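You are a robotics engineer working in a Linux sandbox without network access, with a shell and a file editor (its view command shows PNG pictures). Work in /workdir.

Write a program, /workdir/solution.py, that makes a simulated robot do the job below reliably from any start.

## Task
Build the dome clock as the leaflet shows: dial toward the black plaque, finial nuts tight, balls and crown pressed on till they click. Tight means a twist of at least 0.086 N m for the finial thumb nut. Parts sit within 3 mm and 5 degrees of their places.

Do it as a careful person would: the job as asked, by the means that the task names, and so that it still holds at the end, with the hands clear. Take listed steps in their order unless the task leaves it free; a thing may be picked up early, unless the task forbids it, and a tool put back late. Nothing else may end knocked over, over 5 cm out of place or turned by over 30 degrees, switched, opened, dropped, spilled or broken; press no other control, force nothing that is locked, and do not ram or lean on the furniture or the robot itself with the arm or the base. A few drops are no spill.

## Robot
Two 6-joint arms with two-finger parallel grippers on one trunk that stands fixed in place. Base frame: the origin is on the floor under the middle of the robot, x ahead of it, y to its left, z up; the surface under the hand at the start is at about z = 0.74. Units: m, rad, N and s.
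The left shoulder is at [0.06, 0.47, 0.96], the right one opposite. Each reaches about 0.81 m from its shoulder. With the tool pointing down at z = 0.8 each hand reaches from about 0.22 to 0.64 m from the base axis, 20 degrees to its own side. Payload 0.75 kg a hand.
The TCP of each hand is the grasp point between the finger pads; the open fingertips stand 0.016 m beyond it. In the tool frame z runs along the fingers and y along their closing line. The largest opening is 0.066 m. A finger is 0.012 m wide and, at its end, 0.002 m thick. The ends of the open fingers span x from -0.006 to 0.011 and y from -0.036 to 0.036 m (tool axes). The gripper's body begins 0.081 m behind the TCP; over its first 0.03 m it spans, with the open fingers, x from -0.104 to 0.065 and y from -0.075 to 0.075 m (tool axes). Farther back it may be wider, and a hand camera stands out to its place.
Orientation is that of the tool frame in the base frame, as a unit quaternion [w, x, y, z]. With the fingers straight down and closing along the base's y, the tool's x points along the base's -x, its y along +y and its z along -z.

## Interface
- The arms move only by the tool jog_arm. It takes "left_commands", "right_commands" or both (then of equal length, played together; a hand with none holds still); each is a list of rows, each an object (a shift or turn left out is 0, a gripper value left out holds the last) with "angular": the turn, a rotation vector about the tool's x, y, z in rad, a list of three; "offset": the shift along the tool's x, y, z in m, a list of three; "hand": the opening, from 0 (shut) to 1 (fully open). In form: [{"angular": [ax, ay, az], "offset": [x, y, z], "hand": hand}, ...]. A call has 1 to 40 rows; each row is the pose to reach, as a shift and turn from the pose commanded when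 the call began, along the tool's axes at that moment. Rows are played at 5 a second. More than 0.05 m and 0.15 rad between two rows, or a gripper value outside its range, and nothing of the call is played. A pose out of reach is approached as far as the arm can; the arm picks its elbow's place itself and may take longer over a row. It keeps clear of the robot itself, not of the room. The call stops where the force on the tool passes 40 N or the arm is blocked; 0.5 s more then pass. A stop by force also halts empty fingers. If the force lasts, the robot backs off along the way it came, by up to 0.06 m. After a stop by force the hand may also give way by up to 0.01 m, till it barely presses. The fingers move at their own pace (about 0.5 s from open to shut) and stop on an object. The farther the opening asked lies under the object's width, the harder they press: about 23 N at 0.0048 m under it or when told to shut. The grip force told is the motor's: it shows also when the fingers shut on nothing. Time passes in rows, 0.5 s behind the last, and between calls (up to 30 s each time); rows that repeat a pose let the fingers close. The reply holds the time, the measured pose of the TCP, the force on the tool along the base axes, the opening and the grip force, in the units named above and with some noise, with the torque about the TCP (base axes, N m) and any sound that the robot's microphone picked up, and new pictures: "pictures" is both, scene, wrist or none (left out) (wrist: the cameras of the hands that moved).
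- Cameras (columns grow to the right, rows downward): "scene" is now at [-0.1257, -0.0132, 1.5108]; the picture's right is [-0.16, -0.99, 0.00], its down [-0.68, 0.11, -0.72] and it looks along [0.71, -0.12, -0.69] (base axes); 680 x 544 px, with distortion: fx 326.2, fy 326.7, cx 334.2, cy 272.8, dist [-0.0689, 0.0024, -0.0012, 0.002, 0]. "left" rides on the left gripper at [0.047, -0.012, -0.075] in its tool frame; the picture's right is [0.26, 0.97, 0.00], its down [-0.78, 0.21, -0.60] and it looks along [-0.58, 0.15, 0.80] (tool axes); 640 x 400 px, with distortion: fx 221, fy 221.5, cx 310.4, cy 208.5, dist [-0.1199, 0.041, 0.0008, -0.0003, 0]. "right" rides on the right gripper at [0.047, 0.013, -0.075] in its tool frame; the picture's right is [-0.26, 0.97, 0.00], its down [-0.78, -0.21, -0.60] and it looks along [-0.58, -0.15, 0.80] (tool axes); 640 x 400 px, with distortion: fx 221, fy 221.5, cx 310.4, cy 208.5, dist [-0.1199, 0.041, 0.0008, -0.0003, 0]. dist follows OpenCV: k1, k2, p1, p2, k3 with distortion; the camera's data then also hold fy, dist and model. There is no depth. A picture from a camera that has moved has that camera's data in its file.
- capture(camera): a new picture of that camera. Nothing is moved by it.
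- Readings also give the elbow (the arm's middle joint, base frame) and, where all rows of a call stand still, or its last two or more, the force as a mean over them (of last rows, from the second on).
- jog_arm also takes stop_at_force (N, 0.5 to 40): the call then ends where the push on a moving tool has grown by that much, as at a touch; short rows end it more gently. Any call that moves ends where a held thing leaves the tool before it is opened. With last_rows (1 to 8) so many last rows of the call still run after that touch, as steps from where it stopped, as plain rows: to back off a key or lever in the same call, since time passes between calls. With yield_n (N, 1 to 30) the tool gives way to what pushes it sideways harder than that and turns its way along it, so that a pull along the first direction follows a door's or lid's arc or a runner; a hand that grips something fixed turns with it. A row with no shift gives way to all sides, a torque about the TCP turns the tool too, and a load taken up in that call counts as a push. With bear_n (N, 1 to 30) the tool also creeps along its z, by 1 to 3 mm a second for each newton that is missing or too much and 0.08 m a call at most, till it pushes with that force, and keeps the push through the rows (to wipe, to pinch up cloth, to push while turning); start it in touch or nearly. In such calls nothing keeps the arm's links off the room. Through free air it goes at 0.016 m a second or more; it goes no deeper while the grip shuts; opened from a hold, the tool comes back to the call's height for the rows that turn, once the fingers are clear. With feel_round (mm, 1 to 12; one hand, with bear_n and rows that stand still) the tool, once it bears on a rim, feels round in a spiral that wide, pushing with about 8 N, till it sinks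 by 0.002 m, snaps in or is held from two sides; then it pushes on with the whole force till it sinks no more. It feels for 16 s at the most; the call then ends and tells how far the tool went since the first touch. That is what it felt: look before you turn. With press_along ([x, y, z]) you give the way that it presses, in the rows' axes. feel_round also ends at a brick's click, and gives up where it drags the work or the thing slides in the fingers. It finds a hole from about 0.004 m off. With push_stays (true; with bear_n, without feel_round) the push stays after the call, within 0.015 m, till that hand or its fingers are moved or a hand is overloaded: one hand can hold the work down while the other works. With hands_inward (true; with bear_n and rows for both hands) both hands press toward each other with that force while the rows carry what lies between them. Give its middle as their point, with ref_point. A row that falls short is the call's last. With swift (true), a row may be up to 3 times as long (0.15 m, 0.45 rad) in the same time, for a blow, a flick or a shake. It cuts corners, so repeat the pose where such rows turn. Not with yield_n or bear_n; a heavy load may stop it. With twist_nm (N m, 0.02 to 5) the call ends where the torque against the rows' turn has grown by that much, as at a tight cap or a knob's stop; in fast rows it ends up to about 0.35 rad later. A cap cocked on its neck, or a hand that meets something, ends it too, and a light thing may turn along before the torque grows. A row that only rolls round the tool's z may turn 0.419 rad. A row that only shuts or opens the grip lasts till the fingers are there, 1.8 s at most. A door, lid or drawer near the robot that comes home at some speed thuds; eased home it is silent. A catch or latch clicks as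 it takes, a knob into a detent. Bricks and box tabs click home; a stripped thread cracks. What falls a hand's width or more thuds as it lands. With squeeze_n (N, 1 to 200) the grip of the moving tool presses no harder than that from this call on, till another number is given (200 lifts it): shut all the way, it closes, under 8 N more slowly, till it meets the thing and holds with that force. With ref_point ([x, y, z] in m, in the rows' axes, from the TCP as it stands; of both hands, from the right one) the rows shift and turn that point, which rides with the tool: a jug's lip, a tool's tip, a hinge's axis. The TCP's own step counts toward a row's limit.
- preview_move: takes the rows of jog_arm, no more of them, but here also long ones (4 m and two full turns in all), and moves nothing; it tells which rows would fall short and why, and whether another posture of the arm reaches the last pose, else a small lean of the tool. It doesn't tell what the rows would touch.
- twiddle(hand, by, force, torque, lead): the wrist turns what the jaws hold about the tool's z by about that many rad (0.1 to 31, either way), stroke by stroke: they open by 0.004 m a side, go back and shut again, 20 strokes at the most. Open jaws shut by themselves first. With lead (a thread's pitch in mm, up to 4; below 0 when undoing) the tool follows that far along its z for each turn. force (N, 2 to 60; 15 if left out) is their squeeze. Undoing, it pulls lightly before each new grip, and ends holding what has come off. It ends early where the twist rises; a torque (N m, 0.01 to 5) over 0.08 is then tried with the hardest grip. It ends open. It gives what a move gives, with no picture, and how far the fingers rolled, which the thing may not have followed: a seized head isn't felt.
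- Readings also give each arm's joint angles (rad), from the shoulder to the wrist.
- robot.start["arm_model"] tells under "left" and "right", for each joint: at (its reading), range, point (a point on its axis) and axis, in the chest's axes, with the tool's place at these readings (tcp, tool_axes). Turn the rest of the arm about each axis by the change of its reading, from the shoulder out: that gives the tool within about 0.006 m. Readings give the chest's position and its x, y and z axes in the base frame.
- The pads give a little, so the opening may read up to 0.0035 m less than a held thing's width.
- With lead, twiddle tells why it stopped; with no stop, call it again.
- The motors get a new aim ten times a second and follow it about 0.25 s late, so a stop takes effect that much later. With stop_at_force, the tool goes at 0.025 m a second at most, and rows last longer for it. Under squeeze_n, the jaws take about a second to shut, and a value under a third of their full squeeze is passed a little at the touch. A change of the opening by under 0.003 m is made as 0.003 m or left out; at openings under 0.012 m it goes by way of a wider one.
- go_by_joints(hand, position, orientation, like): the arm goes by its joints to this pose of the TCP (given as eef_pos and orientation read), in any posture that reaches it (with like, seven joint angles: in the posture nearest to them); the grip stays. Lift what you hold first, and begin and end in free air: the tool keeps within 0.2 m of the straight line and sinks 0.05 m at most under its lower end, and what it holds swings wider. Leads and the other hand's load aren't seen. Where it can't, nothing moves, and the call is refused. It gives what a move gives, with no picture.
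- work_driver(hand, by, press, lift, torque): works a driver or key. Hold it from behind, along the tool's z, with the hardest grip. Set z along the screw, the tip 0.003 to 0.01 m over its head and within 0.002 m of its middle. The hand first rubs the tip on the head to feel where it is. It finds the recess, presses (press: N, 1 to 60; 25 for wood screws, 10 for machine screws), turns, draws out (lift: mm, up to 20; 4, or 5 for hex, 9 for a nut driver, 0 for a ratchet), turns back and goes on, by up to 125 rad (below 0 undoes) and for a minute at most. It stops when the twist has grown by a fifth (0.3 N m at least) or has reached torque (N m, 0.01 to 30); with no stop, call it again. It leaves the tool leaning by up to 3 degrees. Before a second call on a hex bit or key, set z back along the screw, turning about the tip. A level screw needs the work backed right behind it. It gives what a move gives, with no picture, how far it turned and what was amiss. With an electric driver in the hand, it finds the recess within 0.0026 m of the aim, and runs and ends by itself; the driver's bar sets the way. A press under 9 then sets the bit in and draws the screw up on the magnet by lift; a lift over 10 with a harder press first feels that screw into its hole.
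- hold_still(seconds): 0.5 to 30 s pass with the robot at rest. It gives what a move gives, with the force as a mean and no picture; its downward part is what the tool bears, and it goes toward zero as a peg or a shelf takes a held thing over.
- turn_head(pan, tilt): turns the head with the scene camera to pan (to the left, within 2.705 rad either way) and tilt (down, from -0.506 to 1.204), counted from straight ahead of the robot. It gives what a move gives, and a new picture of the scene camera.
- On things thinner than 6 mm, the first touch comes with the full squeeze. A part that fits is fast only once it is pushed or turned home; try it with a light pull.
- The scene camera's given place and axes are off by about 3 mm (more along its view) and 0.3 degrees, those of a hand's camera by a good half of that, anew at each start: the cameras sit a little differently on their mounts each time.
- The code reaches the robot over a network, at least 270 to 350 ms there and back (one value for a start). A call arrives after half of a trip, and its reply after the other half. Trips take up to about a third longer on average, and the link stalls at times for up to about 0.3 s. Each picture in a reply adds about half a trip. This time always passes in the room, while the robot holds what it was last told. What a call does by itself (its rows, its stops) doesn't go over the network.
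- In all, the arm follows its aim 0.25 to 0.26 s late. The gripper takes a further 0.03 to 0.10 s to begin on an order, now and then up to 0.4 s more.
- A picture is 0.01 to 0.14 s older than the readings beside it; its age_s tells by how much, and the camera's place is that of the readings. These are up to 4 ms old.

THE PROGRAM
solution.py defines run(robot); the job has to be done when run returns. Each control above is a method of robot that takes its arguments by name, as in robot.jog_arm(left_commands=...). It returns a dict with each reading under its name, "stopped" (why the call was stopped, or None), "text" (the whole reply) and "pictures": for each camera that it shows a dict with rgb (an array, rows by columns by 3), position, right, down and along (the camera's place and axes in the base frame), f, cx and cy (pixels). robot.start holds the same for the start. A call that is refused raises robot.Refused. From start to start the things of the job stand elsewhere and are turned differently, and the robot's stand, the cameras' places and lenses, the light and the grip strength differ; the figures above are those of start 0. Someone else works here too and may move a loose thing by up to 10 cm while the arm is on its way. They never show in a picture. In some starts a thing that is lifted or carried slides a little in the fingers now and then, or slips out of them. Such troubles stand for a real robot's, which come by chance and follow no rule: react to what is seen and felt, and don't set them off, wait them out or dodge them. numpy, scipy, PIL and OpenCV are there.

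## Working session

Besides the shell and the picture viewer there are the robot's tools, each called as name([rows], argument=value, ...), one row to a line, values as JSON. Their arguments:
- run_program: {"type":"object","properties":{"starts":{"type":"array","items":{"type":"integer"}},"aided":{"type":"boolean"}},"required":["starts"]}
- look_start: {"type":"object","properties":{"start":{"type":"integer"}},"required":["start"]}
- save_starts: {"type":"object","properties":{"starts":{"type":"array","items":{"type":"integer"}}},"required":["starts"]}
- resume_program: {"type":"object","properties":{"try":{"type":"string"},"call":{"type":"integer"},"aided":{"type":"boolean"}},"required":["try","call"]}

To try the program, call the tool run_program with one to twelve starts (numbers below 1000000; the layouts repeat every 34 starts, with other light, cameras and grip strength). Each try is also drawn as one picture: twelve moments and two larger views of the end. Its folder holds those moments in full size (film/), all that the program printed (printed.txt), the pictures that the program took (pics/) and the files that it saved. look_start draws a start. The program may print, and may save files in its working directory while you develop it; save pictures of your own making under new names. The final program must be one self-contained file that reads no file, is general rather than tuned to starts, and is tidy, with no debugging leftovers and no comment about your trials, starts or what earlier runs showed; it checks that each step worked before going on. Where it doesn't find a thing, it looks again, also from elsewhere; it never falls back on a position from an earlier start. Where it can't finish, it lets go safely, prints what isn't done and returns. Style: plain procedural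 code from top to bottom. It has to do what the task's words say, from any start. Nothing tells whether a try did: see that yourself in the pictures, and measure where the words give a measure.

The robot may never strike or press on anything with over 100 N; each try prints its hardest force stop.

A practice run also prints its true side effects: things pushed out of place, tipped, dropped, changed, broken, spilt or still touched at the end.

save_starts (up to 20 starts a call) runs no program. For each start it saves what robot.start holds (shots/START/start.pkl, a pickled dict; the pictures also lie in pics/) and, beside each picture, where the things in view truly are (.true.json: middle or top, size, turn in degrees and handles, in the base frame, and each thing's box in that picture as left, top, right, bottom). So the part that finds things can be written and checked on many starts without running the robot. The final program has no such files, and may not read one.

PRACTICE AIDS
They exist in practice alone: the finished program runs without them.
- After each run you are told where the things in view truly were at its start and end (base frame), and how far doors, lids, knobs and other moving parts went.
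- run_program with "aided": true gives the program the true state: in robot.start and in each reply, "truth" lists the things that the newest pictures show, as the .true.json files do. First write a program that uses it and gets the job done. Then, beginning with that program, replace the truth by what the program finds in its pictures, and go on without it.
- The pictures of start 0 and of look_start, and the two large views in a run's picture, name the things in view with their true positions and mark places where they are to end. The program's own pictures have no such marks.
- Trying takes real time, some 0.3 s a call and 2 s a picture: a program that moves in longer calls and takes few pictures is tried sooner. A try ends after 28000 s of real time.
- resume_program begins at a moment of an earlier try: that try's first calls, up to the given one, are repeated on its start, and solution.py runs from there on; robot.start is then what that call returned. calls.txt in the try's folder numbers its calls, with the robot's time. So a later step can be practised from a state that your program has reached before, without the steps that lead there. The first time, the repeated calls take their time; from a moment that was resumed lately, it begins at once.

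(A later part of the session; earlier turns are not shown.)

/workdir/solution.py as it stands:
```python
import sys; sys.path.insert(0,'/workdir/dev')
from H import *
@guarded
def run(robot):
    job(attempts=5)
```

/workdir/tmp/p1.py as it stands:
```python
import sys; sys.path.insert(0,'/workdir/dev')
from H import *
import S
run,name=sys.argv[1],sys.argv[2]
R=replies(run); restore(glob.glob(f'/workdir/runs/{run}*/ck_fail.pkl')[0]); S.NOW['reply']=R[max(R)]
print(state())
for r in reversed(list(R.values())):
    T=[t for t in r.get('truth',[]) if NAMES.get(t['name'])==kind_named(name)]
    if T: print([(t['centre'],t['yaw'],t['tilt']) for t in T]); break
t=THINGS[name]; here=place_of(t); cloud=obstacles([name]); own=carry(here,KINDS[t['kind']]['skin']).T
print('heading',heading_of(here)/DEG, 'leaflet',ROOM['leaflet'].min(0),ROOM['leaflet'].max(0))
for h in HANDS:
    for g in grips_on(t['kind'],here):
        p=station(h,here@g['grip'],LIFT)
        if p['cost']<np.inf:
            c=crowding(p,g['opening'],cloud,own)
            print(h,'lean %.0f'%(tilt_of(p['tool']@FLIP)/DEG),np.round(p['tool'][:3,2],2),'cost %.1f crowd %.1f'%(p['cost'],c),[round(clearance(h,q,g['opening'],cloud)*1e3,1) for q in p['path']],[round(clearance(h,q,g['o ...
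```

```bash
cd /workdir; cat src/k_handling.py
```

```text
# ---------------------------------------------------------------- taking things and setting them down

# The shifts and turns with which a part is tried when it doesn't go in at once.
SEARCH = [np.r_[0, 0, 0, 0, 0, turn * DEG] for turn in (0, 0, 1.7, -1.7)] + [
    radius * MM * np.r_[np.cos(a), np.sin(a), 0, 0, 0, 0] for radius in (1.4, 2.5) for a in np.arange(5) * 0.4 * np.pi + radius]


def tool_for(thing, pose, height=0.0):
    """The tool's pose that has the held thing so high above this pose."""
    return shifted(pose, height * UP) @ inverse(thing["in_hand"])


def squared(in_hand, plan):
    """A pose in the hand once the pads have centred the thing and turned it square to them."""
    pinch = carry(plan["grip"], plan["pad"])
    rot = rot_between(in_hand[:3, :3] @ plan["grip"][:3, 1], np.array([0, 1.0, 0])) @ in_hand[:3, :3]
    return pose_of(carry(in_hand, pinch) * [1, 0, 1] - rot @ pinch, rot)


def measure_held(thing, view, shift):
    """Corrects the thing's pose in the hand by a picture.

    It is taken to be within about 'shift' of where it was, unless it clearly shows to have slid farther between the pads.
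    """
    kind, tool = thing["kind"], view["tool"]
    pose, features, lever = tool @ thing["in_hand"], KINDS[kind]["features"], np.eye(6)
    lever[:3, 3:] = np.cross(np.eye(3), thing["in_hand"][:3, 3] - thing["hold"]["pad"]).T
    axes = np.kron(np.eye(2), tool[:3, :3]) @ lever

    def spread(shift, turn):
        sideways = min(0.3 * turn, 0.006)
        return axes @ np.diag(np.array([shift, 0.0005, shift, sideways, turn, sideways]) ** 2) @ axes.T

    near = spread(shift, 0.002 if kind in ("ball", "dome") else 20 * shift)
    found = good_fit(view, features, pose, near, 0.55)
    if not found or found["share"] < 0.8:
        across = unit(np.cross(thing["hold"]["pad"] - MOUNT[view["camera"]][:3, 3], [0, 1, 0]))
        turns = np.array([0] if kind == "ball" else [-0.12, 0, 0.12])
        starts = [twisted(pose, axes @ np.r_[slip * across, 0, turn, 0]) for slip in np.arange(-5, 6, 2.5) * MM for turn in turns]
        if kind == "pillar":
            starts += [pose @ pose_of([0, 0, slip * MM]) for slip in np.arange(-14, 15, 2)]
        fits = [good_fit(view, features, start, spread(0.0015, 0.002 + 0.4 * turns.max()), 0.65, (7, 5, 3, 2)) for start in starts]
        least = 0.12 + max(fit(view, [(body, "any") for body, _ in features], pose, near)["share"], found["share"] if found else 0)
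        found = max((other for other in fits if other and other["share"] > least), key=lambda other: other["share"], default=found)
    if found:
        thing["in_hand"] = inverse(tool) @ found["pose"]
    return bool(found)


def lower(hand, goal, heights, steer=0.55):
    """Steps down through these heights above the goal, steering with the wrist. False at a touch."""
    for height in heights:
        if not sink(hand, shifted(goal, height * UP)):
            return False
        nudge(hand, steer * np.clip(miss(hand, goal), -0.003, 0.003))
    return True


def rise(hand, height):
    """Straight up, slowly at first."""
    start = tool_now(hand)
    if height > 0.02:
        slide(hand, shifted(start, 0.012 * UP), pace=0.006, learn=False)
    return slide(hand, shifted(start, height * UP), pace=0.015)


def reach_for(thing, plan):
    """Brings the open fingers round the thing, making sure on the way that it is still there."""
    hand, was = plan["hand"], place_of(known(thing["name"]))
    ARMS[hand]["point"] = plan["pad"]
    open_wide(hand)
    travel(hand, plan["take"]["path"][-1])
    seen = look_for(thing, hand)
    set_opening(hand, plan["opening"])
    for height in (0.035, 0.018):
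        if seen is False and thing["where"] == "loose" and thing["name"] != "base":
            lose(thing)
        if seen is False or gap(was, place_of(thing)) > 0.008 or norm(twist_between(was, place_of(thing))[3:]) > 0.3:
            raise RuntimeError("the %s is not where it was" % thing["kind"])
        slide(hand, shifted(place_of(thing) @ plan["grip"], height * UP))
        if height > 0.02:
            seen = bool(look_for(thing, hand) or seen and thing["name"] in THINGS)
    lower(hand, place_of(thing) @ plan["grip"], (0.011, 0.005, 0))


def grasp(thing, plan):
    """Shuts the fingers on the thing, and checks by their opening that they have it."""
    hand = plan["hand"]
    reach_for(thing, plan)
    set_opening(hand, 0)
    if not holds(hand, plan):
        set_opening(hand, plan["opening"])
        if thing["where"] == "loose" and thing["name"] != "base":
            lose(thing)
        raise RuntimeError("the fingers didn't shut on the %s" % thing["kind"])


def take(thing, plan):
    hand = plan["hand"]
    grasp(thing, plan)
    thing.update(where=hand, in_hand=squared(inverse(tool_now(hand)) @ place_of(thing), plan),
                 hold={key: plan[key] for key in ("pad", "widths", "opening", "rough")} | {"cost": 0.0})
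    rise(hand, LIFT)
    measure_held(thing, picture(hand), 0.001)


def bring(thing, plan, goal):
    """Carries the held thing to the top of the plan's way down to the goal."""
    hand = plan["hand"]
    ARMS[hand]["point"] = thing["in_hand"][:3, 3]
    q = true_joints(hand, tool_for(thing, goal, plan["set"]["rise"]), plan["set"]["path"][-1])
    travel(hand, plan["set"]["path"][-1] if q is None else q)


def set_down(thing, plan):
    """Sets the held thing on the table at the plan's goal and sees where it came to rest."""
    hand, goal = plan["hand"], plan["goal"]
    bring(thing, plan, goal)
    measure_held(thing, look(hand), 0.0007)
    for height in (0.03, 0.012):
        slide(hand, tool_for(thing, goal, height))
    lower(hand, tool_for(thing, goal), (0.005, 0.002, 0, -0.002))
    put_at_rest(thing["name"], goal, 0.003, 0.2)
    set_opening(hand, plan["opening"] - 0.004)
    rise(hand, LIFT)
    open_wide(hand)
    seen = look_for(thing, hand)
    place = seen is None and viewpoint(middle_of(thing), 0.09, hands=[hand])
    if place:
        travel(*place)
        seen = look_for(thing, hand)
    if not seen:
        lose(thing)
        raise RuntimeError("the %s didn't stay where it was set down" % thing["kind"])


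def shift_aside(name, onward):
    """Moves the thing to a free place from which 'onward' has a good plan. False if there is none."""
    thing = known(name)
    plan = plan_stop(thing, onward)
    if plan and thing["where"] not in HANDS:
        take(thing, plan)
    if plan:
        set_down(thing, plan)
    return bool(plan)


def has_grip(thing):
    """True if a hand can take the thing where it is, and not only by a makeshift grip."""
    here, cloud = place_of(thing), obstacles([thing["name"]])
    own = carry(here, KINDS[thing["kind"]]["skin"]).T
    grips = [grip for grip in grips_on(thing["kind"], here) if grip["cost"] < 5]
    places = [(station(hand, here @ grip["grip"], LIFT), grip) for hand in HANDS for grip in grips]
    return any(place["cost"] < 3 and crowding(place, grip["opening"], cloud, own) < 2
               for place, grip in sorted(places, key=lambda pair: pair[0]["cost"]))


def put_away(thing):
    """Moves a thing to a free place from which it can be taken again."""
    return shift_aside(thing["name"], lambda pose: plan_carry(thing, pose, all_round(pose, 4), LIFT))


def grip_with(thing, other, pose):
    """True if a hand could take the thing, were the other one at this pose."""
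    stay = other["stay"]
    other["stay"] = dict(stay, pose=pose)
    free = has_grip(thing)
    other["stay"] = stay
    return free


def clear_round(thing):
    """Moves away the loose part that keeps the hands from the thing. False if there is none."""
    here = place_of(thing)
    others = [other for other in THINGS.values() if other is not thing and other["where"] == "loose"
              and other["kind"] not in ("base", *FIXTURES) and gap(place_of(other), here) < 0.3]
    for other in sorted(others, key=lambda other: gap(place_of(other), here) - outer_body(other["kind"])["middle"][2]):
        def onward(pose):
            return grip_with(thing, other, pose) and plan_carry(other, pose, all_round(pose, 4), LIFT)

        if grip_with(thing, other, pose_of()) and shift_aside(other["name"], onward):
            return True
    return False


def make_ready(name, onward):
    """The plan that 'onward' makes for the thing, after stops on the table to turn it or bring it nearer where need be."""
    for stops in range(5):
        thing = known(name)
        plan = onward(starting_pose(thing))
        if plan and plan["cost"] < 6 + 3 * stops:
            return plan
        if not (thing["where"] == "loose" and not has_grip(thing) and clear_round(thing)) and not shift_aside(name, onward):
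            break
    if not plan:
        raise RuntimeError("no hand can bring the %s to its place" % kind_named(name))
    return plan


def let_down(hand, goal, entry, short):
    """Lets the held thing down till the tool is at the goal, or 'short' of it; it meets its mate 'entry' above the goal.

    Tells whether it got there.
    """
    def height():
        return -miss(hand, goal)[2]

    lower(hand, goal, entry + np.array([0.014, 0.009, 0.004]))
    near = np.arange(entry - 0.001, max(entry - 0.010, short + 0.002), -0.004)
    lower(hand, goal, [*near, *np.arange(entry - 0.022, short + 0.006, -0.015), short + 0.001], steer=0)
    for _ in range(30):
        before = height()
        if before < short - 0.003 or not press(hand, goal, 7) or before - height() < 0.001:
            break
    return height() < short + min(0.3 * entry, 0.0025 + 0.04 * entry)


def seat_part(name, host, mounts, entry, drop, short=0.0):
    """Fetches a part and lets it down onto its host, at the handiest of these poses in the host's frame.

    Once it is let go there it counts as built.
    """
    def onward(pose):
        return plan_carry(THINGS[name], pose, [levelled(place_of(THINGS[host]) @ mount) for mount in mounts], drop)

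    watch("base", doubt_of(0.001, 0.015))
    plan = make_ready(name, onward)
    thing, hand = known(name), plan["hand"]
    mount = min(mounts, key=lambda mount: norm(twist_between(place_of(THINGS[host]) @ mount, plan["goal"])))
    if thing["where"] not in HANDS:
        preview(plan)
        take(thing, plan)

    def seat():
        return levelled(place_of(THINGS[host]) @ mount)

    bring(thing, plan, seat())
    NOW["part"], thing["clicked"], thing["tight"] = thing, False, False
    for height in np.linspace(drop, entry + 0.022, 2 + int((drop - entry) / 0.06))[1:]:
        measure_held(thing, look(hand), 0.0007)
        slide(hand, tool_for(thing, seat(), height))
    for attempt, offset in enumerate(SEARCH):
        was, view = tool_for(thing, seat()), look(hand)
        measure_held(thing, view, 0.0007)
        if attempt and host == "pendulum":
            find_turn(watch(host, doubt_of(0.001)), place_of(THINGS[host]), [view], 20 * DEG)
        if norm(twist_between(was, tool_for(thing, seat())) * [1, 1, 0, 0.1, 0.1, 0.1]) > 0.002:
            for height in (0.032, 0.022):
                slide(hand, tool_for(thing, twisted(seat(), offset), entry + height), pace=0.01)
        rocked = (levelled(place_of(THINGS[host])) @ mount)[2, 3] - seat()[2, 3]
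        if let_down(hand, tool_for(thing, twisted(seat(), offset)), entry, short + rocked) or thing["clicked"]:
            fasten(thing, host, place_of(THINGS[host]) @ mount)
            leave(plan)
            return
        for height in (0.035, 0.026):
            slide(hand, tool_for(thing, twisted(seat(), offset), entry + height), pace=0.01)
        if host != "pendulum":
            watch(host, doubt_of(0.0007, 0.012))
    slide(hand, tool_for(thing, seat(), drop))
    thing["failures"] = thing.get("failures", 0) + 1
    if thing["failures"] % 2 == 0:
        put_away(thing)  # to take it afresh
    raise RuntimeError("the %s doesn't go on" % thing["kind"])


def preview(plan):
    """A look at the seat with the empty hand, from the posture in which the part will come."""
    hand, cloud = plan["hand"], obstacles()
    for q in plan["set"]["path"][-2:]:
        if clearance(hand, q, WIDEST, cloud) > 0.008:
            open_wide(hand)
            travel(hand, q)
            look(hand)
            return


def leave(plan):
    """Lets go of a part that has been seated."""
    set_opening(plan["hand"], plan["opening"] - 0.004)
    rise(plan["hand"], min(plan["set"]["rise"], LIFT))


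def press_on(thing, top, opening):
    """Presses on the thing's top with the fingertips, harder and harder till it clicks."""
    point, cloud, places = np.array([0.0045, 0, 0.016]), obstacles([thing["name"]]), []
    for hand in HANDS:
        for lean in (0, 15 * DEG):
            for heading in np.arange(SPOKES) * SPOKE:
                rot = tool_rot(heading, lean)
                place = station(hand, pose_of(carry(place_of(thing), top * UP) - rot @ point, rot), 0.05)
                if place["path"]:
                    places.append((place["cost"] + 4 * lean + 0.1 * norm(place["path"][-1] - joints_now(hand)), place))
    places = [(cost + crowding(place, opening, cloud), place) for cost, place in sorted(places, key=lambda pair: pair[0])[:40]]
    cost, place = min(places, key=lambda pair: pair[0], default=(np.inf, None))
    if cost == np.inf:
        raise RuntimeError("no hand can press on the %s" % thing["kind"])
    hand, goal = place["hand"], place["tool"]
    ARMS[hand]["point"] = point
    set_opening(hand, opening)
    travel(hand, place["path"][-1])
    for height in (0.032, 0.018):
        slide(hand, shifted(goal, height * UP))
    lower(hand, goal, (0.013, 0.008, 0.003))
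    lower(hand, goal, (0, -0.003), steer=0)
    for force in (6, 10, 14, 18, 22, 26, 30):
        if NOW["part"]["clicked"] or norm(miss(hand, goal)) > 0.009 or not press(hand, goal, force):
            break
    rise(hand, 0.05)
```

```bash
cd /workdir; cat src/l_steps.py
```

```text
# ---------------------------------------------------------------- bringing the base within reach of both hands

# What it costs to clear a kind of thing out of the base's way.
BOTHER = {"pillar": 3.0, "platform": 3.0, "dome": 3.0, "nut": 0.3}


def distance_to_way(points, start, end):
    way = end - start
    share = np.clip((points[:, :2] - start) @ way / max(way @ way, 1e-9), 0, 1)
    return np.linalg.norm(points[:, :2] - start - share[:, None] * way, axis=1)


def in_the_way(goal):
    """The things that the base would come near if it slid straight to the goal, or would hem in against the robot."""
    start, found = place_of(THINGS["base"])[:2, 3], []
    for thing in THINGS.values():
        if thing["name"] != "base" and thing["where"] == "loose":
            pose = place_of(thing)
            room = distance_to_way(carry(pose, KINDS[thing["kind"]]["skin"][::7]), start, goal[:2, 3]).min() - BASE_RADIUS
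            if room < 0.014 * (norm(start - goal[:2, 3]) > 0) or (
                    thing["kind"] not in FIXTURES and pose[0, 3] < 0.24 and gap(pose, goal) < 0.19):
                found.append(thing)
    return found


def awkwardness(pose):
    """How hard the clock is to build there: each rod has to be near one shoulder, and the middle near both."""
    points = carry(pose, MM * np.array([[0, 0, 0], [-ROD, 0, 0], [ROD, 0, 0]]))[:, :2]
    spans = np.array([np.linalg.norm(points - SHOULDER[hand][:2], axis=1) for hand in HANDS])
    tall = [middle_of(THINGS["dome"])[None]] if "dome" in THINGS else []
    room = np.linalg.norm(np.vstack(tall + [ROOM["leaflet"], [[9, 9, 9]]])[:, :2] - points[0], axis=1).min()
    return (max(spans[:, 1:].min(0).max() - 0.49, 0) / 0.035) ** 2 + (max(spans[:, 0].max() - 0.54, 0) / 0.035) ** 2 \
        + (max(0.26 - room, 0) / 0.06) ** 2


def work_pose():
    """The best pose for the base, counting the trouble of getting it there; None if it had best stay."""
    here, spots, bother = place_of(THINGS["base"]), ROOM["table"], {}

    def trouble(pose):
        things = in_the_way(pose)
        for thing in (thing for thing in things if thing["name"] not in bother):
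            movable = thing["kind"] not in FIXTURES
            bother[thing["name"]] = BOTHER.get(thing["kind"], 1.0) + 12 * (not has_grip(thing)) if movable else np.inf
        return sum(bother[thing["name"]] for thing in things)

    best = (awkwardness(here) + min(trouble(here), 30) - 1.5, None)
    for spot in spots[(ROOM["inside"] > BASE_RADIUS + 0.012) & (spots[:, 0] < 0.47) & (np.abs(spots[:, 1]) < 0.1)]:
        poses = [pose_of([*spot, TABLE], rot_z(yaw_of(here) + turn)) for turn in np.arange(-90, 91, 15) * DEG]
        cost, pose = min(((awkwardness(pose) + 0.6 * abs(wrap(yaw_of(pose) - yaw_of(here))), pose) for pose in poses),
                         key=lambda option: option[0])
        if cost < best[0]:
            best = min(best, (cost + trouble(pose), pose), key=lambda option: option[0])
    return best[1]


def plan_drag(goal):
    """A grip with which one hand can slide the base to the goal, turning it as far as it can; that takes the wide grip."""
    here, cloud, best = place_of(THINGS["base"]), obstacles(["base"]), {"cost": np.inf}
    own, twist = carry(here, KINDS["base"]["skin"]).T, twist_between(here, goal)
    for share in (1, 0.5, 0):
        end = twisted(here, twist * [1, 1, 1, 1, 1, share])
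        for hand in HANDS:
            for grip in filter(lambda grip: share == 0 or grip["opening"] > 0.05, grips_on("base", here)):
                take = station(hand, here @ grip["grip"], LIFT)
                cost = take["cost"] + 3 * (1 - share) * abs(twist[5])
                way = [between(here, end, part) @ grip["grip"] for part in np.linspace(0, 1, 7)]
                path = cost < best["cost"] and joints_along(hand, way + [shifted(way[-1], LIFT * UP)], take["path"][0])
                if path:
                    cost += max(map(strain, path))
                    if cost < best["cost"]:
                        cost += crowding(take, grip["opening"], cloud, own) + crowding({"hand": hand, "path": path, "crowding": None},
                                                                                       grip["opening"], cloud)
                    if cost < best["cost"]:
                        best = dict(grip, cost=cost, hand=hand, take=take, goal=end)
    if best["cost"] == np.inf:
        raise RuntimeError("no hand can take hold of the base")
    return best


def drag(plan):
    base, hand = THINGS["base"], plan["hand"]
    grasp(base, plan)
    start, grip = place_of(base), inverse(place_of(base)) @ tool_now(hand)
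    count = 1 + int(max(gap(start, plan["goal"]) / 0.04, abs(twist_between(start, plan["goal"])[5]) / 0.35))
    for k in [*range(1, count + 1), count]:
        done = slide(hand, shifted(between(start, plan["goal"], k / count) @ grip, 0.001 * UP), pace=0.01)
        if not done or not holds(hand, plan):
            break
        pose = tool_now(hand) @ inverse(grip)
        put_disc(pose_of([*pose[:2, 3], TABLE], rot_z(yaw_of(pose))), 0.004 if k == count else 0.015)
    ARMS[hand]["trim"][:] = 0
    rest(hand)
    set_opening(hand, plan["opening"])
    rise(hand, LIFT)
    settle_base(40 * DEG)


def keep_free(start, end):
    spots = ROOM["table"]
    spots = spots[distance_to_way(spots, start[:2, 3], end[:2, 3]) < BASE_RADIUS + 0.015]
    ROOM["reserved"] = np.c_[spots, np.full(len(spots), TABLE)]


def make_room():
    """Moves away the small parts that the hands couldn't take any more once the clock stands beside them."""
    base = place_of(THINGS["base"])
    keep_free(base, base)
    ROOM["coming"] = np.vstack([carry(shifted(base, PLATFORM_SEAT * MM * UP), KINDS[kind]["skin"])
                                for kind in ("platform", "movement")])
    ROOM["reserved"] = np.vstack([ROOM["reserved"], ROOM["coming"]])
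    try:
        for name in ("nut 1", "nut 2", "movement", "crown"):
            if name in THINGS and gap(place_of(THINGS[name]), base) < 0.2 and not has_grip(THINGS[name]):
                ROOM["coming"], coming = np.zeros((0, 3)), ROOM["coming"]
                put_away(THINGS[name])
                ROOM["coming"] = coming
    finally:
        ROOM["coming"] = np.zeros((0, 3))


def place_base():
    """Slides the base to where both hands reach it, clearing loose parts out of its way."""
    for _ in range(4):
        goal = work_pose()
        if goal is None:
            break
        keep_free(place_of(THINGS["base"]), goal)
        for thing in in_the_way(goal):
            if not (put_away(thing) or clear_round(thing) and put_away(thing)):
                raise RuntimeError("the %s can't be moved out of the base's way" % thing["kind"])
        drag(plan_drag(goal))
    make_room()
    if not check_front("base"):
        raise RuntimeError("the plaque can't be made out")


# ---------------------------------------------------------------- the steps of the leaflet

# Heights of the seats above the base's underside (mm), and where the balls sit on the pendulum.
PILLAR_SEAT, PLATFORM_SEAT, DOME_SEAT = 28.0, 98.0, 19.5
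NUT_STOP = 0.005  # a nut slides down its rod till it is so far above the platform
NUT_HOLD = 0.0215  # the TCP's height above the platform while a nut is turned
PINS = [spun(np.eye(4), (45 + 90 * k) * DEG) @ pose_of([PIN_CIRCLE * MM, 0, 18 * MM]) for k in range(4)]


def next_of(kind):
    """The name of a part of this kind that is still to be put on: one in a hand, else the nearest."""
    left = [thing for thing in THINGS.values() if thing["kind"] == kind and thing["where"] in ("loose", *HANDS)]
    if not left:
        raise RuntimeError("a %s is not to be found" % kind)
    return min(left, key=lambda thing: (thing["where"] == "loose") * gap(place_of(thing), place_of(THINGS["base"])))["name"]


def vacant(seats, host, kind):
    places = [inverse(place_of(THINGS[host])) @ place_of(thing) for thing in built(kind)]
    return [seat for seat in seats if all(gap(seat, place) > 0.01 for place in places)]


def on_rods(height):
    return [pose_of(MM * np.array([side * ROD, 0, height])) for side in (-1, 1)]


def fit_pendulum():
    if not built("pendulum"):
        seat_part("pendulum", "base", all_round(pose_of([0, 0, 28 * MM]), 4), (SOCKET_TOP - 28) * MM, 0.10)
    examine("pendulum", 8 * DEG)


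def press_ball(ball):
    """Presses a ball till it clicks. The pendulum may spin under the fingers, so at need the other balls are pressed too."""
    NOW["part"] = ball
    for target in [ball, ball] + built("ball"):
        if ball["clicked"]:
            return
        press_on(target, 0.0187, 0)
        examine("pendulum", 44 * DEG)
        if not ball["clicked"] and not sits(target):
            ball["clicked"] = target is not ball
            lose(target)
            raise RuntimeError("a ball has come off its pin")
    if not ball["clicked"]:
        raise RuntimeError("a ball doesn't click")


def stand_ball(name):
    """Makes sure that a ball stands on its flat; where the hand can't lean far enough, it is turned there by stages."""
    for _ in range(8):
        if known(name)["where"] in HANDS:
            return
        examine_ball(name)
        ball = THINGS[name]
        if upright(place_of(ball)):
            return
        if not has_grip(ball):
            clear_round(ball)
        plan = plan_turning(ball)
        take(ball, plan)
        set_down(ball, plan)
    raise RuntimeError("a ball won't stand on its flat")


def plan_turning(ball):
    """The carry that sets a ball down as nearly upright as can be; for one that lies on its top, any heading will do."""
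    here, spots, best = place_of(ball), free_spots(ball)[:5], (np.inf, None)
    if tilt_of(here) > 170 * DEG:
        away = min((here[:2, 3] - SHOULDER[hand][:2] for hand in HANDS), key=norm)
        here = pose_of(here[:3, 3], rot_z(np.arctan2(away[1], away[0])) @ rot_y(179.9 * DEG))
        put_at_rest(ball["name"], here, 0.001, 0.002)
    for stage, tilt in enumerate(tilt for tilt in BALL_TILTS if tilt * DEG < tilt_of(here) + 0.1):
        for number, spot in enumerate(spots):
            if best[0] > 3 * stage + 0.5 * number:
                plan = plan_carry(ball, here, all_rests("ball", spot, rot_y(tilt * DEG)), LIFT)
                if plan and plan["cost"] + 3 * stage + 0.5 * number < best[0]:
                    best = (plan["cost"] + 3 * stage + 0.5 * number, plan)
    if not best[1]:
        raise RuntimeError("no hand can turn a ball")
    return best[1]


def fit_balls():
    """Opposite pins take their balls in turn, so that the pendulum leans as little as can be."""
    if THINGS["pendulum"]["where"] != "watched":
        examine("pendulum", 44 * DEG)
    while True:
        for ball in built("ball"):
            press_ball(ball)
        pins = vacant(PINS, "pendulum", "ball")
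        if not pins:
            return
        if len(pins) == 3:
            pins = [max(pins, key=lambda pin: gap(pin, built("ball")[0]["mount"]))]
        name = next_of("ball")
        stand_ball(name)
        seat_part(name, "pendulum", [pose for pin in pins for pose in all_round(pin)], 0.006, 0.075)
        examine("pendulum", 44 * DEG)


def true_pendulum():
    """Turns the pendulum by its knob till its arms stand midway between the rods."""
    for _ in range(5):
        settle_base(25 * DEG)
        pendulum = examine("pendulum", 20 * DEG)
        turn = wrap(yaw_of(place_of(THINGS["base"])) - yaw_of(place_of(pendulum)), np.pi / 2)
        if abs(turn) < 2 * DEG:
            fasten(pendulum, "base", place_of(pendulum))
            return
        goal = pose_of(place_of(pendulum)[:3, 3], rot_z(yaw_of(place_of(pendulum)) + turn))
        plan = plan_carry(pendulum, place_of(pendulum), [goal], LIFT)
        if not plan:
            raise RuntimeError("no hand can turn the pendulum")
        grasp(pendulum, plan)
        slide(plan["hand"], goal @ inverse(place_of(pendulum)) @ tool_now(plan["hand"]), pace=0.01, learn=False)
        fasten(pendulum, "base", goal)
        leave(plan)
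    raise RuntimeError("the pendulum doesn't stay as it is turned")


def fit_pillars():
    while len(built("pillar")) < 2:
        name = next_of("pillar")
        pose = place_of(THINGS[name])
        if THINGS[name]["where"] == "loose" and not upright(pose) and pose[:2, 2] @ pose[:2, 3] > 0:
            put_at_rest(name, pose @ pose_of([0, 0, 70 * MM], rot_x(np.pi)), 0.002, 0.05)  # either end may be its top
        seats = [pose for seat in vacant(on_rods(PILLAR_SEAT), "base", "pillar") for pose in all_round(seat)]
        seat_part(name, "base", seats, (ROD_TOP - PILLAR_SEAT) * MM, 0.125)


def fit_platform():
    if not built("platform"):
        before = yaw_of(place_of(THINGS["base"]))
        settle_base(15 * DEG)
        change = wrap(yaw_of(place_of(THINGS["base"])) - before)
        if abs(change) < 3 * DEG:  # the rods showed better without the pillars
            put("base", spun(place_of(THINGS["base"]), -change / 2), doubt_of(0.001, 0.01))
        seats = all_round(pose_of([0, 0, PLATFORM_SEAT * MM]), 2)
        seat_part("platform", "base", seats, (ROD_TOP - PLATFORM_SEAT) * MM, 0.07)
    examine_top(12 * DEG)


def pinch_line(hand):
    """The upright plane midway between the pads, as a level direction and a distance along it."""
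    tool = tool_now(hand)
    return tool[:2, 1], tool[:2, 1] @ carry(tool, ARMS[hand]["point"])[:2]


def hover(hand, foot, shift=(0, 0), least=-2.0, **options):
    """Rests the arm over the nut whose foot is to end there, making up for what the hand has sunk or risen."""
    high = tool_now(hand)[2, 3] - foot[2] - NUT_HOLD
    rest(hand, shift, np.interp(high, [0.003 * least, 0.002, 0.003, 0.006], [least, 0.7, 0.7, 1.5]), **options)


def check_nut_held(hand):
    if not 0.011 < width_now(hand) < 0.019:
        raise RuntimeError("the fingers have lost the nut")


def regrip(hand, foot, back):
    """Opens, rolls back and shuts on the nut again. Each grip tells more of where its foot is, which is corrected."""
    last = pinch_line(hand)
    foot[:2] += last[0] * (last[1] - last[0] @ foot[:2])
    hover(hand, foot, opening=0.026)
    if back:
        roll(hand, back)
    for attempt in range(3):
        if attempt:
            set_opening(hand, 0.026)
        for _ in range(4):
            off, high = foot - carry(tool_now(hand), ARMS[hand]["point"]), tool_now(hand)[2, 3] - foot[2] - NUT_HOLD
            if norm(off[:2]) < 0.001 and -0.0025 < high < 0.003:
                break
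            hover(hand, foot, off)
        set_opening(hand, 0)
        check_nut_held(hand)
        line = pinch_line(hand)
        if abs(np.linalg.det([last[0], line[0]])) > 0.5:
            foot[:2] = np.linalg.solve([last[0], line[0]], [last[1], line[1]])
        else:
            foot[:2] += line[0] * (line[1] - line[0] @ foot[:2])
        if abs(carry(inverse(tool_now(hand)), foot + 0.0105 * UP)[0] - ARMS[hand]["point"][0]) < 0.0017:
            break
    hover(hand, foot, least=-0.3)


def twist_now(hand):
    return NOW["reply"][hand + "_wrist_torque"][2]


def screw_down(hand, foot, free):
    """Runs the nut down its rod stroke by stroke, then turns it slowly till the twist shows that it is tight.

    The twists that are read while it runs free are gathered in 'free'.
    """
    ARMS[hand]["point"] = np.array([0.001, 0, 0.01])
    rest(hand, down=1.0)
    for _ in range(22):
        left = 2.6 - MIRROR[hand] * joints_now(hand)[5]
        count, stiff = max(int(left / 1.2), 1), False
        for _ in range(count):
            stiff = not roll(hand, left / count, twist_nm=0.2) or twist_now(hand) > np.median(free) + 0.075
            if stiff:
                break
            free.append(twist_now(hand))
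        check_nut_held(hand)
        if stiff:
            regrip(hand, foot, min(0.0, 0.5 - MIRROR[hand] * joints_now(hand)[5]))
            twists = [0.0, 0.0]
            for _ in range(14):
                roll(hand, 0.08)
                check_nut_held(hand)
                twists.append(twist_now(hand) - np.median(free))
                if np.median(twists[-3:]) > 0.115:
                    hover(hand, foot, opening=0.026)
                    return
        regrip(hand, foot, -2.6 - MIRROR[hand] * joints_now(hand)[5])
    raise RuntimeError("a nut doesn't get tight")


def tighten(nut):
    """Takes a nut that sits on its rod from above and screws it down; the base may slide meanwhile."""
    pose = shifted(place_of(nut), NUT_STOP * UP)
    plan = plan_carry(nut, pose, [pose], LIFT, steepest=0)
    if not plan:
        raise RuntimeError("no hand can turn a nut")
    watch("base", doubt_of(0.001, 0.015))
    grasp(nut, dict(plan, grip=shifted(plan["grip"], NUT_STOP * UP)))
    was, foot = place_of(nut)[:3, 3], place_of(nut)[:3, 3].copy()
    try:
        screw_down(plan["hand"], foot, nut.setdefault("free", [WRIST_DRAG] * 3))
        nut["tight"] = True
    finally:
        put_disc(shifted(place_of(THINGS["base"]), foot - was), 0.008)
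    rise(plan["hand"], 0.06)


def fit_nuts():
    while True:
        slack = [nut for nut in built("nut") if not nut["tight"]]
        rods = vacant(on_rods(PLATFORM_SEAT + 3), "base", "nut")
        if slack and not sits(slack[0], (NUT_STOP, NUT_STOP / 2, 0)):
            lose(slack[0])
            raise RuntimeError("a nut isn't on its rod")
        if slack:
            tighten(slack[0])
            settle_base(32 * DEG)
        elif rods:
            seat_part(next_of("nut"), "base", [pose for rod in rods for pose in all_round(rod)],
                      (ROD_TOP - PLATFORM_SEAT - 3) * MM, 0.06, short=NUT_STOP)
            examine_top(8 * DEG)
        else:
            return


def fit_movement():
    if not built("movement"):
        movement = known("movement")
        for _ in range(3):
            if not upright(movement["stay"]["pose"]):
                shift_aside("movement", lambda pose: upright(pose) and {"cost": 0.0})
        if not upright(movement["stay"]["pose"]):
            raise RuntimeError("no hand can stand the movement up")
        if movement["where"] == "loose" and not check_front("movement"):
            put_away(movement)
            raise RuntimeError("the dial can't be made out")
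        platform = examine("platform", 4 * DEG)
        turn = np.pi * (place_of(platform)[:3, 1] @ place_of(THINGS["base"])[:3, 1] < 0)
        seat_part("movement", "platform", [pose_of([0, 0, 3 * MM], rot_z(turn))], 0.010, 0.07)
        fasten(platform, "base", place_of(platform))
    examine("movement", 4 * DEG)


def fit_crown():
    if not built("crown"):
        seat_part("crown", "movement", all_round(pose_of([0, 0, 64.2 * MM])), 0.0078, 0.06)
    crown = NOW["part"] = THINGS["crown"]
    if not crown["clicked"]:
        press_on(crown, 0.0257, 0.009)
    if not crown["clicked"]:
        examine("movement", 8 * DEG)
        if not sits(crown, (0, 0.002, 0.004)):
            lose(crown)
        raise RuntimeError("the crown doesn't click")
    fasten(THINGS["movement"], "base", place_of(THINGS["movement"]))


def dome_is_home():
    """Measures the dome by its knob, and tells whether that stands where it does on a dome that is all the way down."""
    base = watch("base", doubt_of(0.002))
    dome = put("dome", place_of(THINGS["dome"]), doubt_of(0.005, height=0.004))
    views = []
    try:
        for _ in range(3):
            views.append(look_at(middle_of(dome), 0.1, views))
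        seen = sum("dome" in notice(view, ["base", "dome"]) for view in views)
    finally:
        fasten(dome, "base", place_of(dome))
    if seen < 2:
        raise RuntimeError("the dome doesn't show on the base")
    return gap(place_of(dome), place_of(base)) < 0.006 and dome["mount"][2, 3] < DOME_SEAT * MM + 0.0035


def fit_dome():
    seats = all_round(pose_of([0, 0, DOME_SEAT * MM]))
    if not built("dome"):
        watch("base", doubt_of(0.003, 0.03))
        close_views([middle_of(THINGS["base"])], 0.16, 2)
        seat_part("dome", "base", seats, 0.085, 0.205)
    for offset in SEARCH:
        if dome_is_home():
            return
        dome = THINGS["dome"]
        seat = pose_of(carry(place_of(THINGS["base"]), DOME_SEAT * MM * UP), place_of(dome)[:3, :3])
        plan = plan_carry(dome, place_of(dome), [seat], LIFT)
        if not plan:
            break
        grasp(dome, plan)
        goal = shifted(seat @ inverse(place_of(dome)) @ tool_now(plan["hand"]), offset[:3])
        rise(plan["hand"], 0.015)
        slide(plan["hand"], shifted(goal, 0.025 * UP), pace=0.005)
        let_down(plan["hand"], goal, 0.008, 0.0)
        fasten(dome, "base", seat)
        leave(plan)
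    raise RuntimeError("the dome doesn't go all the way down")


STEPS = [("finding the parts", survey), ("placing the base", place_base), ("the pendulum", fit_pendulum), ("the balls", fit_balls),
         ("turning the pendulum true", true_pendulum), ("the pillars", fit_pillars), ("the platform", fit_platform),
         ("the nuts", fit_nuts), ("the movement", fit_movement), ("the crown", fit_crown), ("the dome", fit_dome),
         ("clearing the hands", park)]
```

```bash
cd /workdir/dev; python -c "import du,H"; cd /workdir; timeout 300 python tmp/p1.py 039_start345 pendulum 2>&1 | tail -8; cat dev/dry2.py
```

```text
heading 43.76655890044367 leaflet [ 0.73 -0.18  0.74] [0.85 0.23 1.02]
left lean 50 [ 0.36 -0.68 -0.64] cost 0.8 crowd inf [-1.7, -4.6, -4.6, -2.1, -1.7] [10.7, 3.8]
left lean 42 [ 0.42 -0.52 -0.75] cost 0.6 crowd inf [-3.4, -6.6, -6.6, -3.6, -3.4] [10.7, 4.4]
left lean 33 [ 0.43 -0.34 -0.84] cost 0.7 crowd inf [-8.8, -8.4, -8.4, -7.4, -8.8] [10.6, 5.1]
left lean 57 [ 0.5  -0.68 -0.54] cost 0.9 crowd 0.0 [15.1, 15.6, 15.6, 16.0, 16.3] [10.8, 4.0]
left lean 49 [ 0.57 -0.5  -0.66] cost 0.7 crowd 0.0 [14.1, 13.4, 13.4, 13.0, 14.1] [10.8, 4.6]
left lean 40 [ 0.58 -0.29 -0.76] cost 0.5 crowd 0.1 [8.1, 7.9, 7.9, 8.5, 8.1] [10.8, 5.4]
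left lean 33 [ 0.54 -0.09 -0.84] cost 0.8 crowd inf [2.6, 1.6, 1.6, 0.5, 2.6] [10.8, 6.6]
"""dry run with parts moved/toppled at random just before their step: dry2.py seed layouts..."""
import sys; sys.path.insert(0,'/workdir/dev')
from dry import *
WHO={'the pendulum':['pendulum'],'the balls':['ball 1','ball 2'],'the pillars':['pillar 1'],'the platform':['platform'],'the nuts':['nut 1','nut 2'],'the movement':['movement'],'the crown':['crown'],'the dome':['dome']}
def upset(name,rng,drop):
    t=THINGS[name]; k=t['kind']; c=middle_of(t)[:2]; cloud=obstacles([name]).T; cloud=cloud[cloud[:,2]>TABLE+.009]; tree=KDTree(cloud[:,:2])
    for _ in range(300):
        a=rng.uniform(0,6.28); d=np.array([np.cos(a),np.sin(a)])
        spot=c+d*rng.uniform(.04,.1) if not drop else c+(place_of(THINGS['base'])[:2,3]-c)*rng.uniform(0,1)+d*rng.uniform(0,.15)
        if KDTree(ROOM['table'][ROOM['inside']>.03]).query(spot)[0]>.008 or min(norm(spot-SHOULDER[h][:2]) for h in HANDS)>.72: continue
        opts=RESTS[k]; tilt,turn=opts[rng.integers(len(opts))][:2] if (drop or k in('pendulum','pillar')) and k!='nut' else opts[0][:2]
        if k=='ball': tilt=rng.choice(BALL_TILTS) if drop else 0
        rot=rot_z(rng.uniform(0,6.28))@rot_y(tilt*DEG)@rot_z(turn*DEG)
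        s=float(support(k,spot)); s=min(s,BOARD_TOP); p=shifted(resting(k,spot,rot),s*UP); pts=carry(p,KINDS[k]['skin'])
        if tree.query(pts[:,:2])[0].min()<.01: continue
        on=support('ball',pts[:,:2])>0
        if on.any() and not on.all(): continue
        put_at_rest(name,p,.001,.01); return f"{name} {np.round(spot,2)} tilt{tilt} head{heading_of(p)/DEG:.0f} {'drop' if drop else 'move'}"
if __name__=='__main__':
  sd=int(sys.argv[1])
  for i in [int(a) for a in sys.argv[2:] if a[0]!='-']:
    layout(i); C['t']=0; EV.clear(); rng=np.random.default_rng(sd*100+i); out=[]
    for title,step in S.STEPS[1:]:
        what=[upset(n,rng,rng.random()<.5 and n!='dome') for n in WHO.get(title,[])]
        try: step()
        except Exception as e:
            out.append(f'FAIL {e!r} {what}'); pickle.dump((0,{k:getattr(S,k) for k in ('LOST','THINGS','STAYS','DOUBT','ERRORS','ARMS','ROOM')}),open(f'/workdir/tmp/fail_{sd}_{i}.pkl','wb'))
            if not isinstance(e,RuntimeError): traceback.print_exc()
            break
    print(i,out or 'ok','sim %.0f'%C['t'],flush=True)
    if V: print('   '+'; '.join(EV))
```

```bash
cd /workdir; cp solution.py tmp/solution_harness.py; cp dev/S.py solution.py; head -5 solution.py; grep -n "open(\|import " solution.py
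```

```text
"""Builds the dome clock: base, pendulum, balls, pillars, platform, nuts, movement, crown, dome."""
from itertools import product

import cv2
import numpy as np
2:from itertools import product
4:import cv2
5:import numpy as np
6:from scipy import ndimage
7:from scipy.optimize import linear_sum_assignment
8:from scipy.spatial import ConvexHull, KDTree
9:from scipy.spatial.transform import Rotation
```

run_program(starts=[374,375])

```text
start 374: the program ran to its end; ended at 2418 s after 1364 calls; force stops 0; side effects: none; picture: runs/040_start374/film.png
truly, at the start (base frame, m): clock base middle [0.615, -0.067, 0.796], turned 2.0 degrees; pendulum middle [0.465, 0.044, 0.772], turned 25.0 degrees; clock pillar middle [0.45, 0.317, 0.783], turned -98.0 degrees; clock pillar middle [0.442, 0.261, 0.783], turned -98.0 degrees; clock platform middle [0.502, 0.274, 0.766], turned -98.0 degrees; clock movement middle [0.441, -0.118, 0.776], turned 53.0 degrees; glass dome middle [0.626, -0.333, 0.851], turned -145.0 degrees; pendulum ball middle [0.503, -0.105, 0.749], turned 106.0 degrees; pendulum ball middle [0.363, 0.02, 0.749], turned -75.0 degrees; pendulum ball middle [0.63, 0.115, 0.749], turned 76.0 degrees; pendulum ball middle [0.609, 0.351, 0.749], turned 34.0 degrees; finial thumb nut middle [0.431, -0.213, 0.748], turned -145.0 degrees; finial thumb nut middle [0.354, -0.051, 0.748], turned -8.0 degrees; clock crown middle [0.366, -0.146, 0.748], turned 83.0 degrees; clock parts board middle [0.438, 0.233, 0.751], turned -98.0 degrees; crown block middle [0.41, -0.34, 0.749], turned -90.0 degrees
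truly, at the end (base frame, m): clock base middle [0.371, 0.005, 0.796], turned -49.0 degrees; pendulum middle [0.371, 0.006, 0.8], turned 41.0 degrees; clock pillar middle [0.404, -0.03, 0.803], turned -27.0 degrees; clock pillar middle [0.34, 0.043, 0.803], turned -118.0 degrees; clock platform middle [0.372, 0.007, 0.844], turned -49.0 degrees; clock movement middle [0.37, 0.006, 0.878], turned -49.0 degrees; glass dome middle [0.373, 0.007, 0.871], turned -104.0 degrees; pendulum ball middle [0.396, 0.004, 0.796], turned -1.0 degrees; pendulum ball middle [0.346, 0.008, 0.796], turned -36.0 degrees; pendulum ball middle [0.373, 0.031, 0.796], turned -5.0 degrees; pendulum ball middle [0.369, -0.019, 0.796], turned -28.0 degrees; finial thumb nut middle [0.404, -0.031, 0.856], turned -133.0 degrees; finial thumb nut middle [0.34, 0.043, 0.856], turned -131.0 degrees; clock crown middle [0.371, 0.008, 0.922], turned -125.0 degrees; crown block middle [0.41, -0.34, 0.749], turned -90.0 degrees
The clock is built.

start 375: the program ran to its end; ended at 2744 s after 1479 calls; force stops 0; side effects: none; picture: runs/040_start375/film.png
truly, at the start (base frame, m): clock base middle [0.501, -0.049, 0.796], turned -168.0 degrees; pendulum middle [0.336, -0.001, 0.772], turned -47.0 degrees; clock pillar middle [0.501, 0.318, 0.783], turned -93.0 degrees; clock pillar middle [0.497, 0.262, 0.783], turned -93.0 degrees; clock platform middle [0.556, 0.28, 0.766], turned -93.0 degrees; clock movement middle [0.344, -0.17, 0.776], turned 43.0 degrees; glass dome middle [0.541, -0.409, 0.851], turned 131.0 degrees; pendulum ball middle [0.366, 0.313, 0.749], turned -112.0 degrees; pendulum ball middle [0.238, 0.099, 0.749], turned 43.0 degrees; pendulum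 ball middle [0.295, 0.172, 0.749], turned 121.0 degrees; pendulum ball middle [0.279, 0.386, 0.749], turned 13.0 degrees; finial thumb nut middle [0.307, -0.234, 0.748], turned 159.0 degrees; finial thumb nut middle [0.456, -0.23, 0.748], turned 128.0 degrees; clock crown middle [0.398, -0.315, 0.748], turned 7.0 degrees; crown block middle [0.31, -0.29, 0.749], turned -90.0 degrees; clock parts board middle [0.496, 0.233, 0.751], turned -93.0 degrees
truly, at the end (base frame, m): clock base middle [0.29, 0.014, 0.796], turned -138.0 degrees; pendulum middle [0.29, 0.013, 0.8], turned 41.0 degrees; clock pillar middle [0.253, -0.019, 0.803], turned -138.0 degrees; clock pillar middle [0.326, 0.046, 0.803], turned -114.0 degrees; clock platform middle [0.29, 0.013, 0.844], turned -138.0 degrees; clock movement middle [0.289, 0.014, 0.878], turned -138.0 degrees; glass dome middle [0.291, 0.014, 0.871], turned -175.0 degrees; pendulum ball middle [0.292, 0.038, 0.796], turned -78.0 degrees; pendulum ball middle [0.315, 0.011, 0.796], turned 142.0 degrees; pendulum ball middle [0.265, 0.015, 0.796], turned -180.0 degrees; pendulum ball middle [0.288, -0.012, 0.796], turned -108.0 degrees; finial thumb nut middle [0.254, -0.02, 0.856], turned -48.0 degrees; finial thumb nut middle [0.327, 0.045, 0.856], turned -48.0 degrees; clock crown middle [0.29, 0.013, 0.922], turned -142.0 degrees; crown block middle [0.312, -0.295, 0.749], turned -87.0 degrees
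At placing the base: the pendulum slipped from the fingers.
At the balls: the ball slipped from the fingers.
At the movement: the movement slipped from the fingers.
At the movement: the movement is not where it was.
At the crown: the crown slipped from the fingers.
The clock is built.
```

```bash
cd /workdir; cp solution.py tmp/S_040.py; ls runs/040_start375 | head -20
```

```text
calls.txt
film
film.png
pics
printed.txt
solution.py
```

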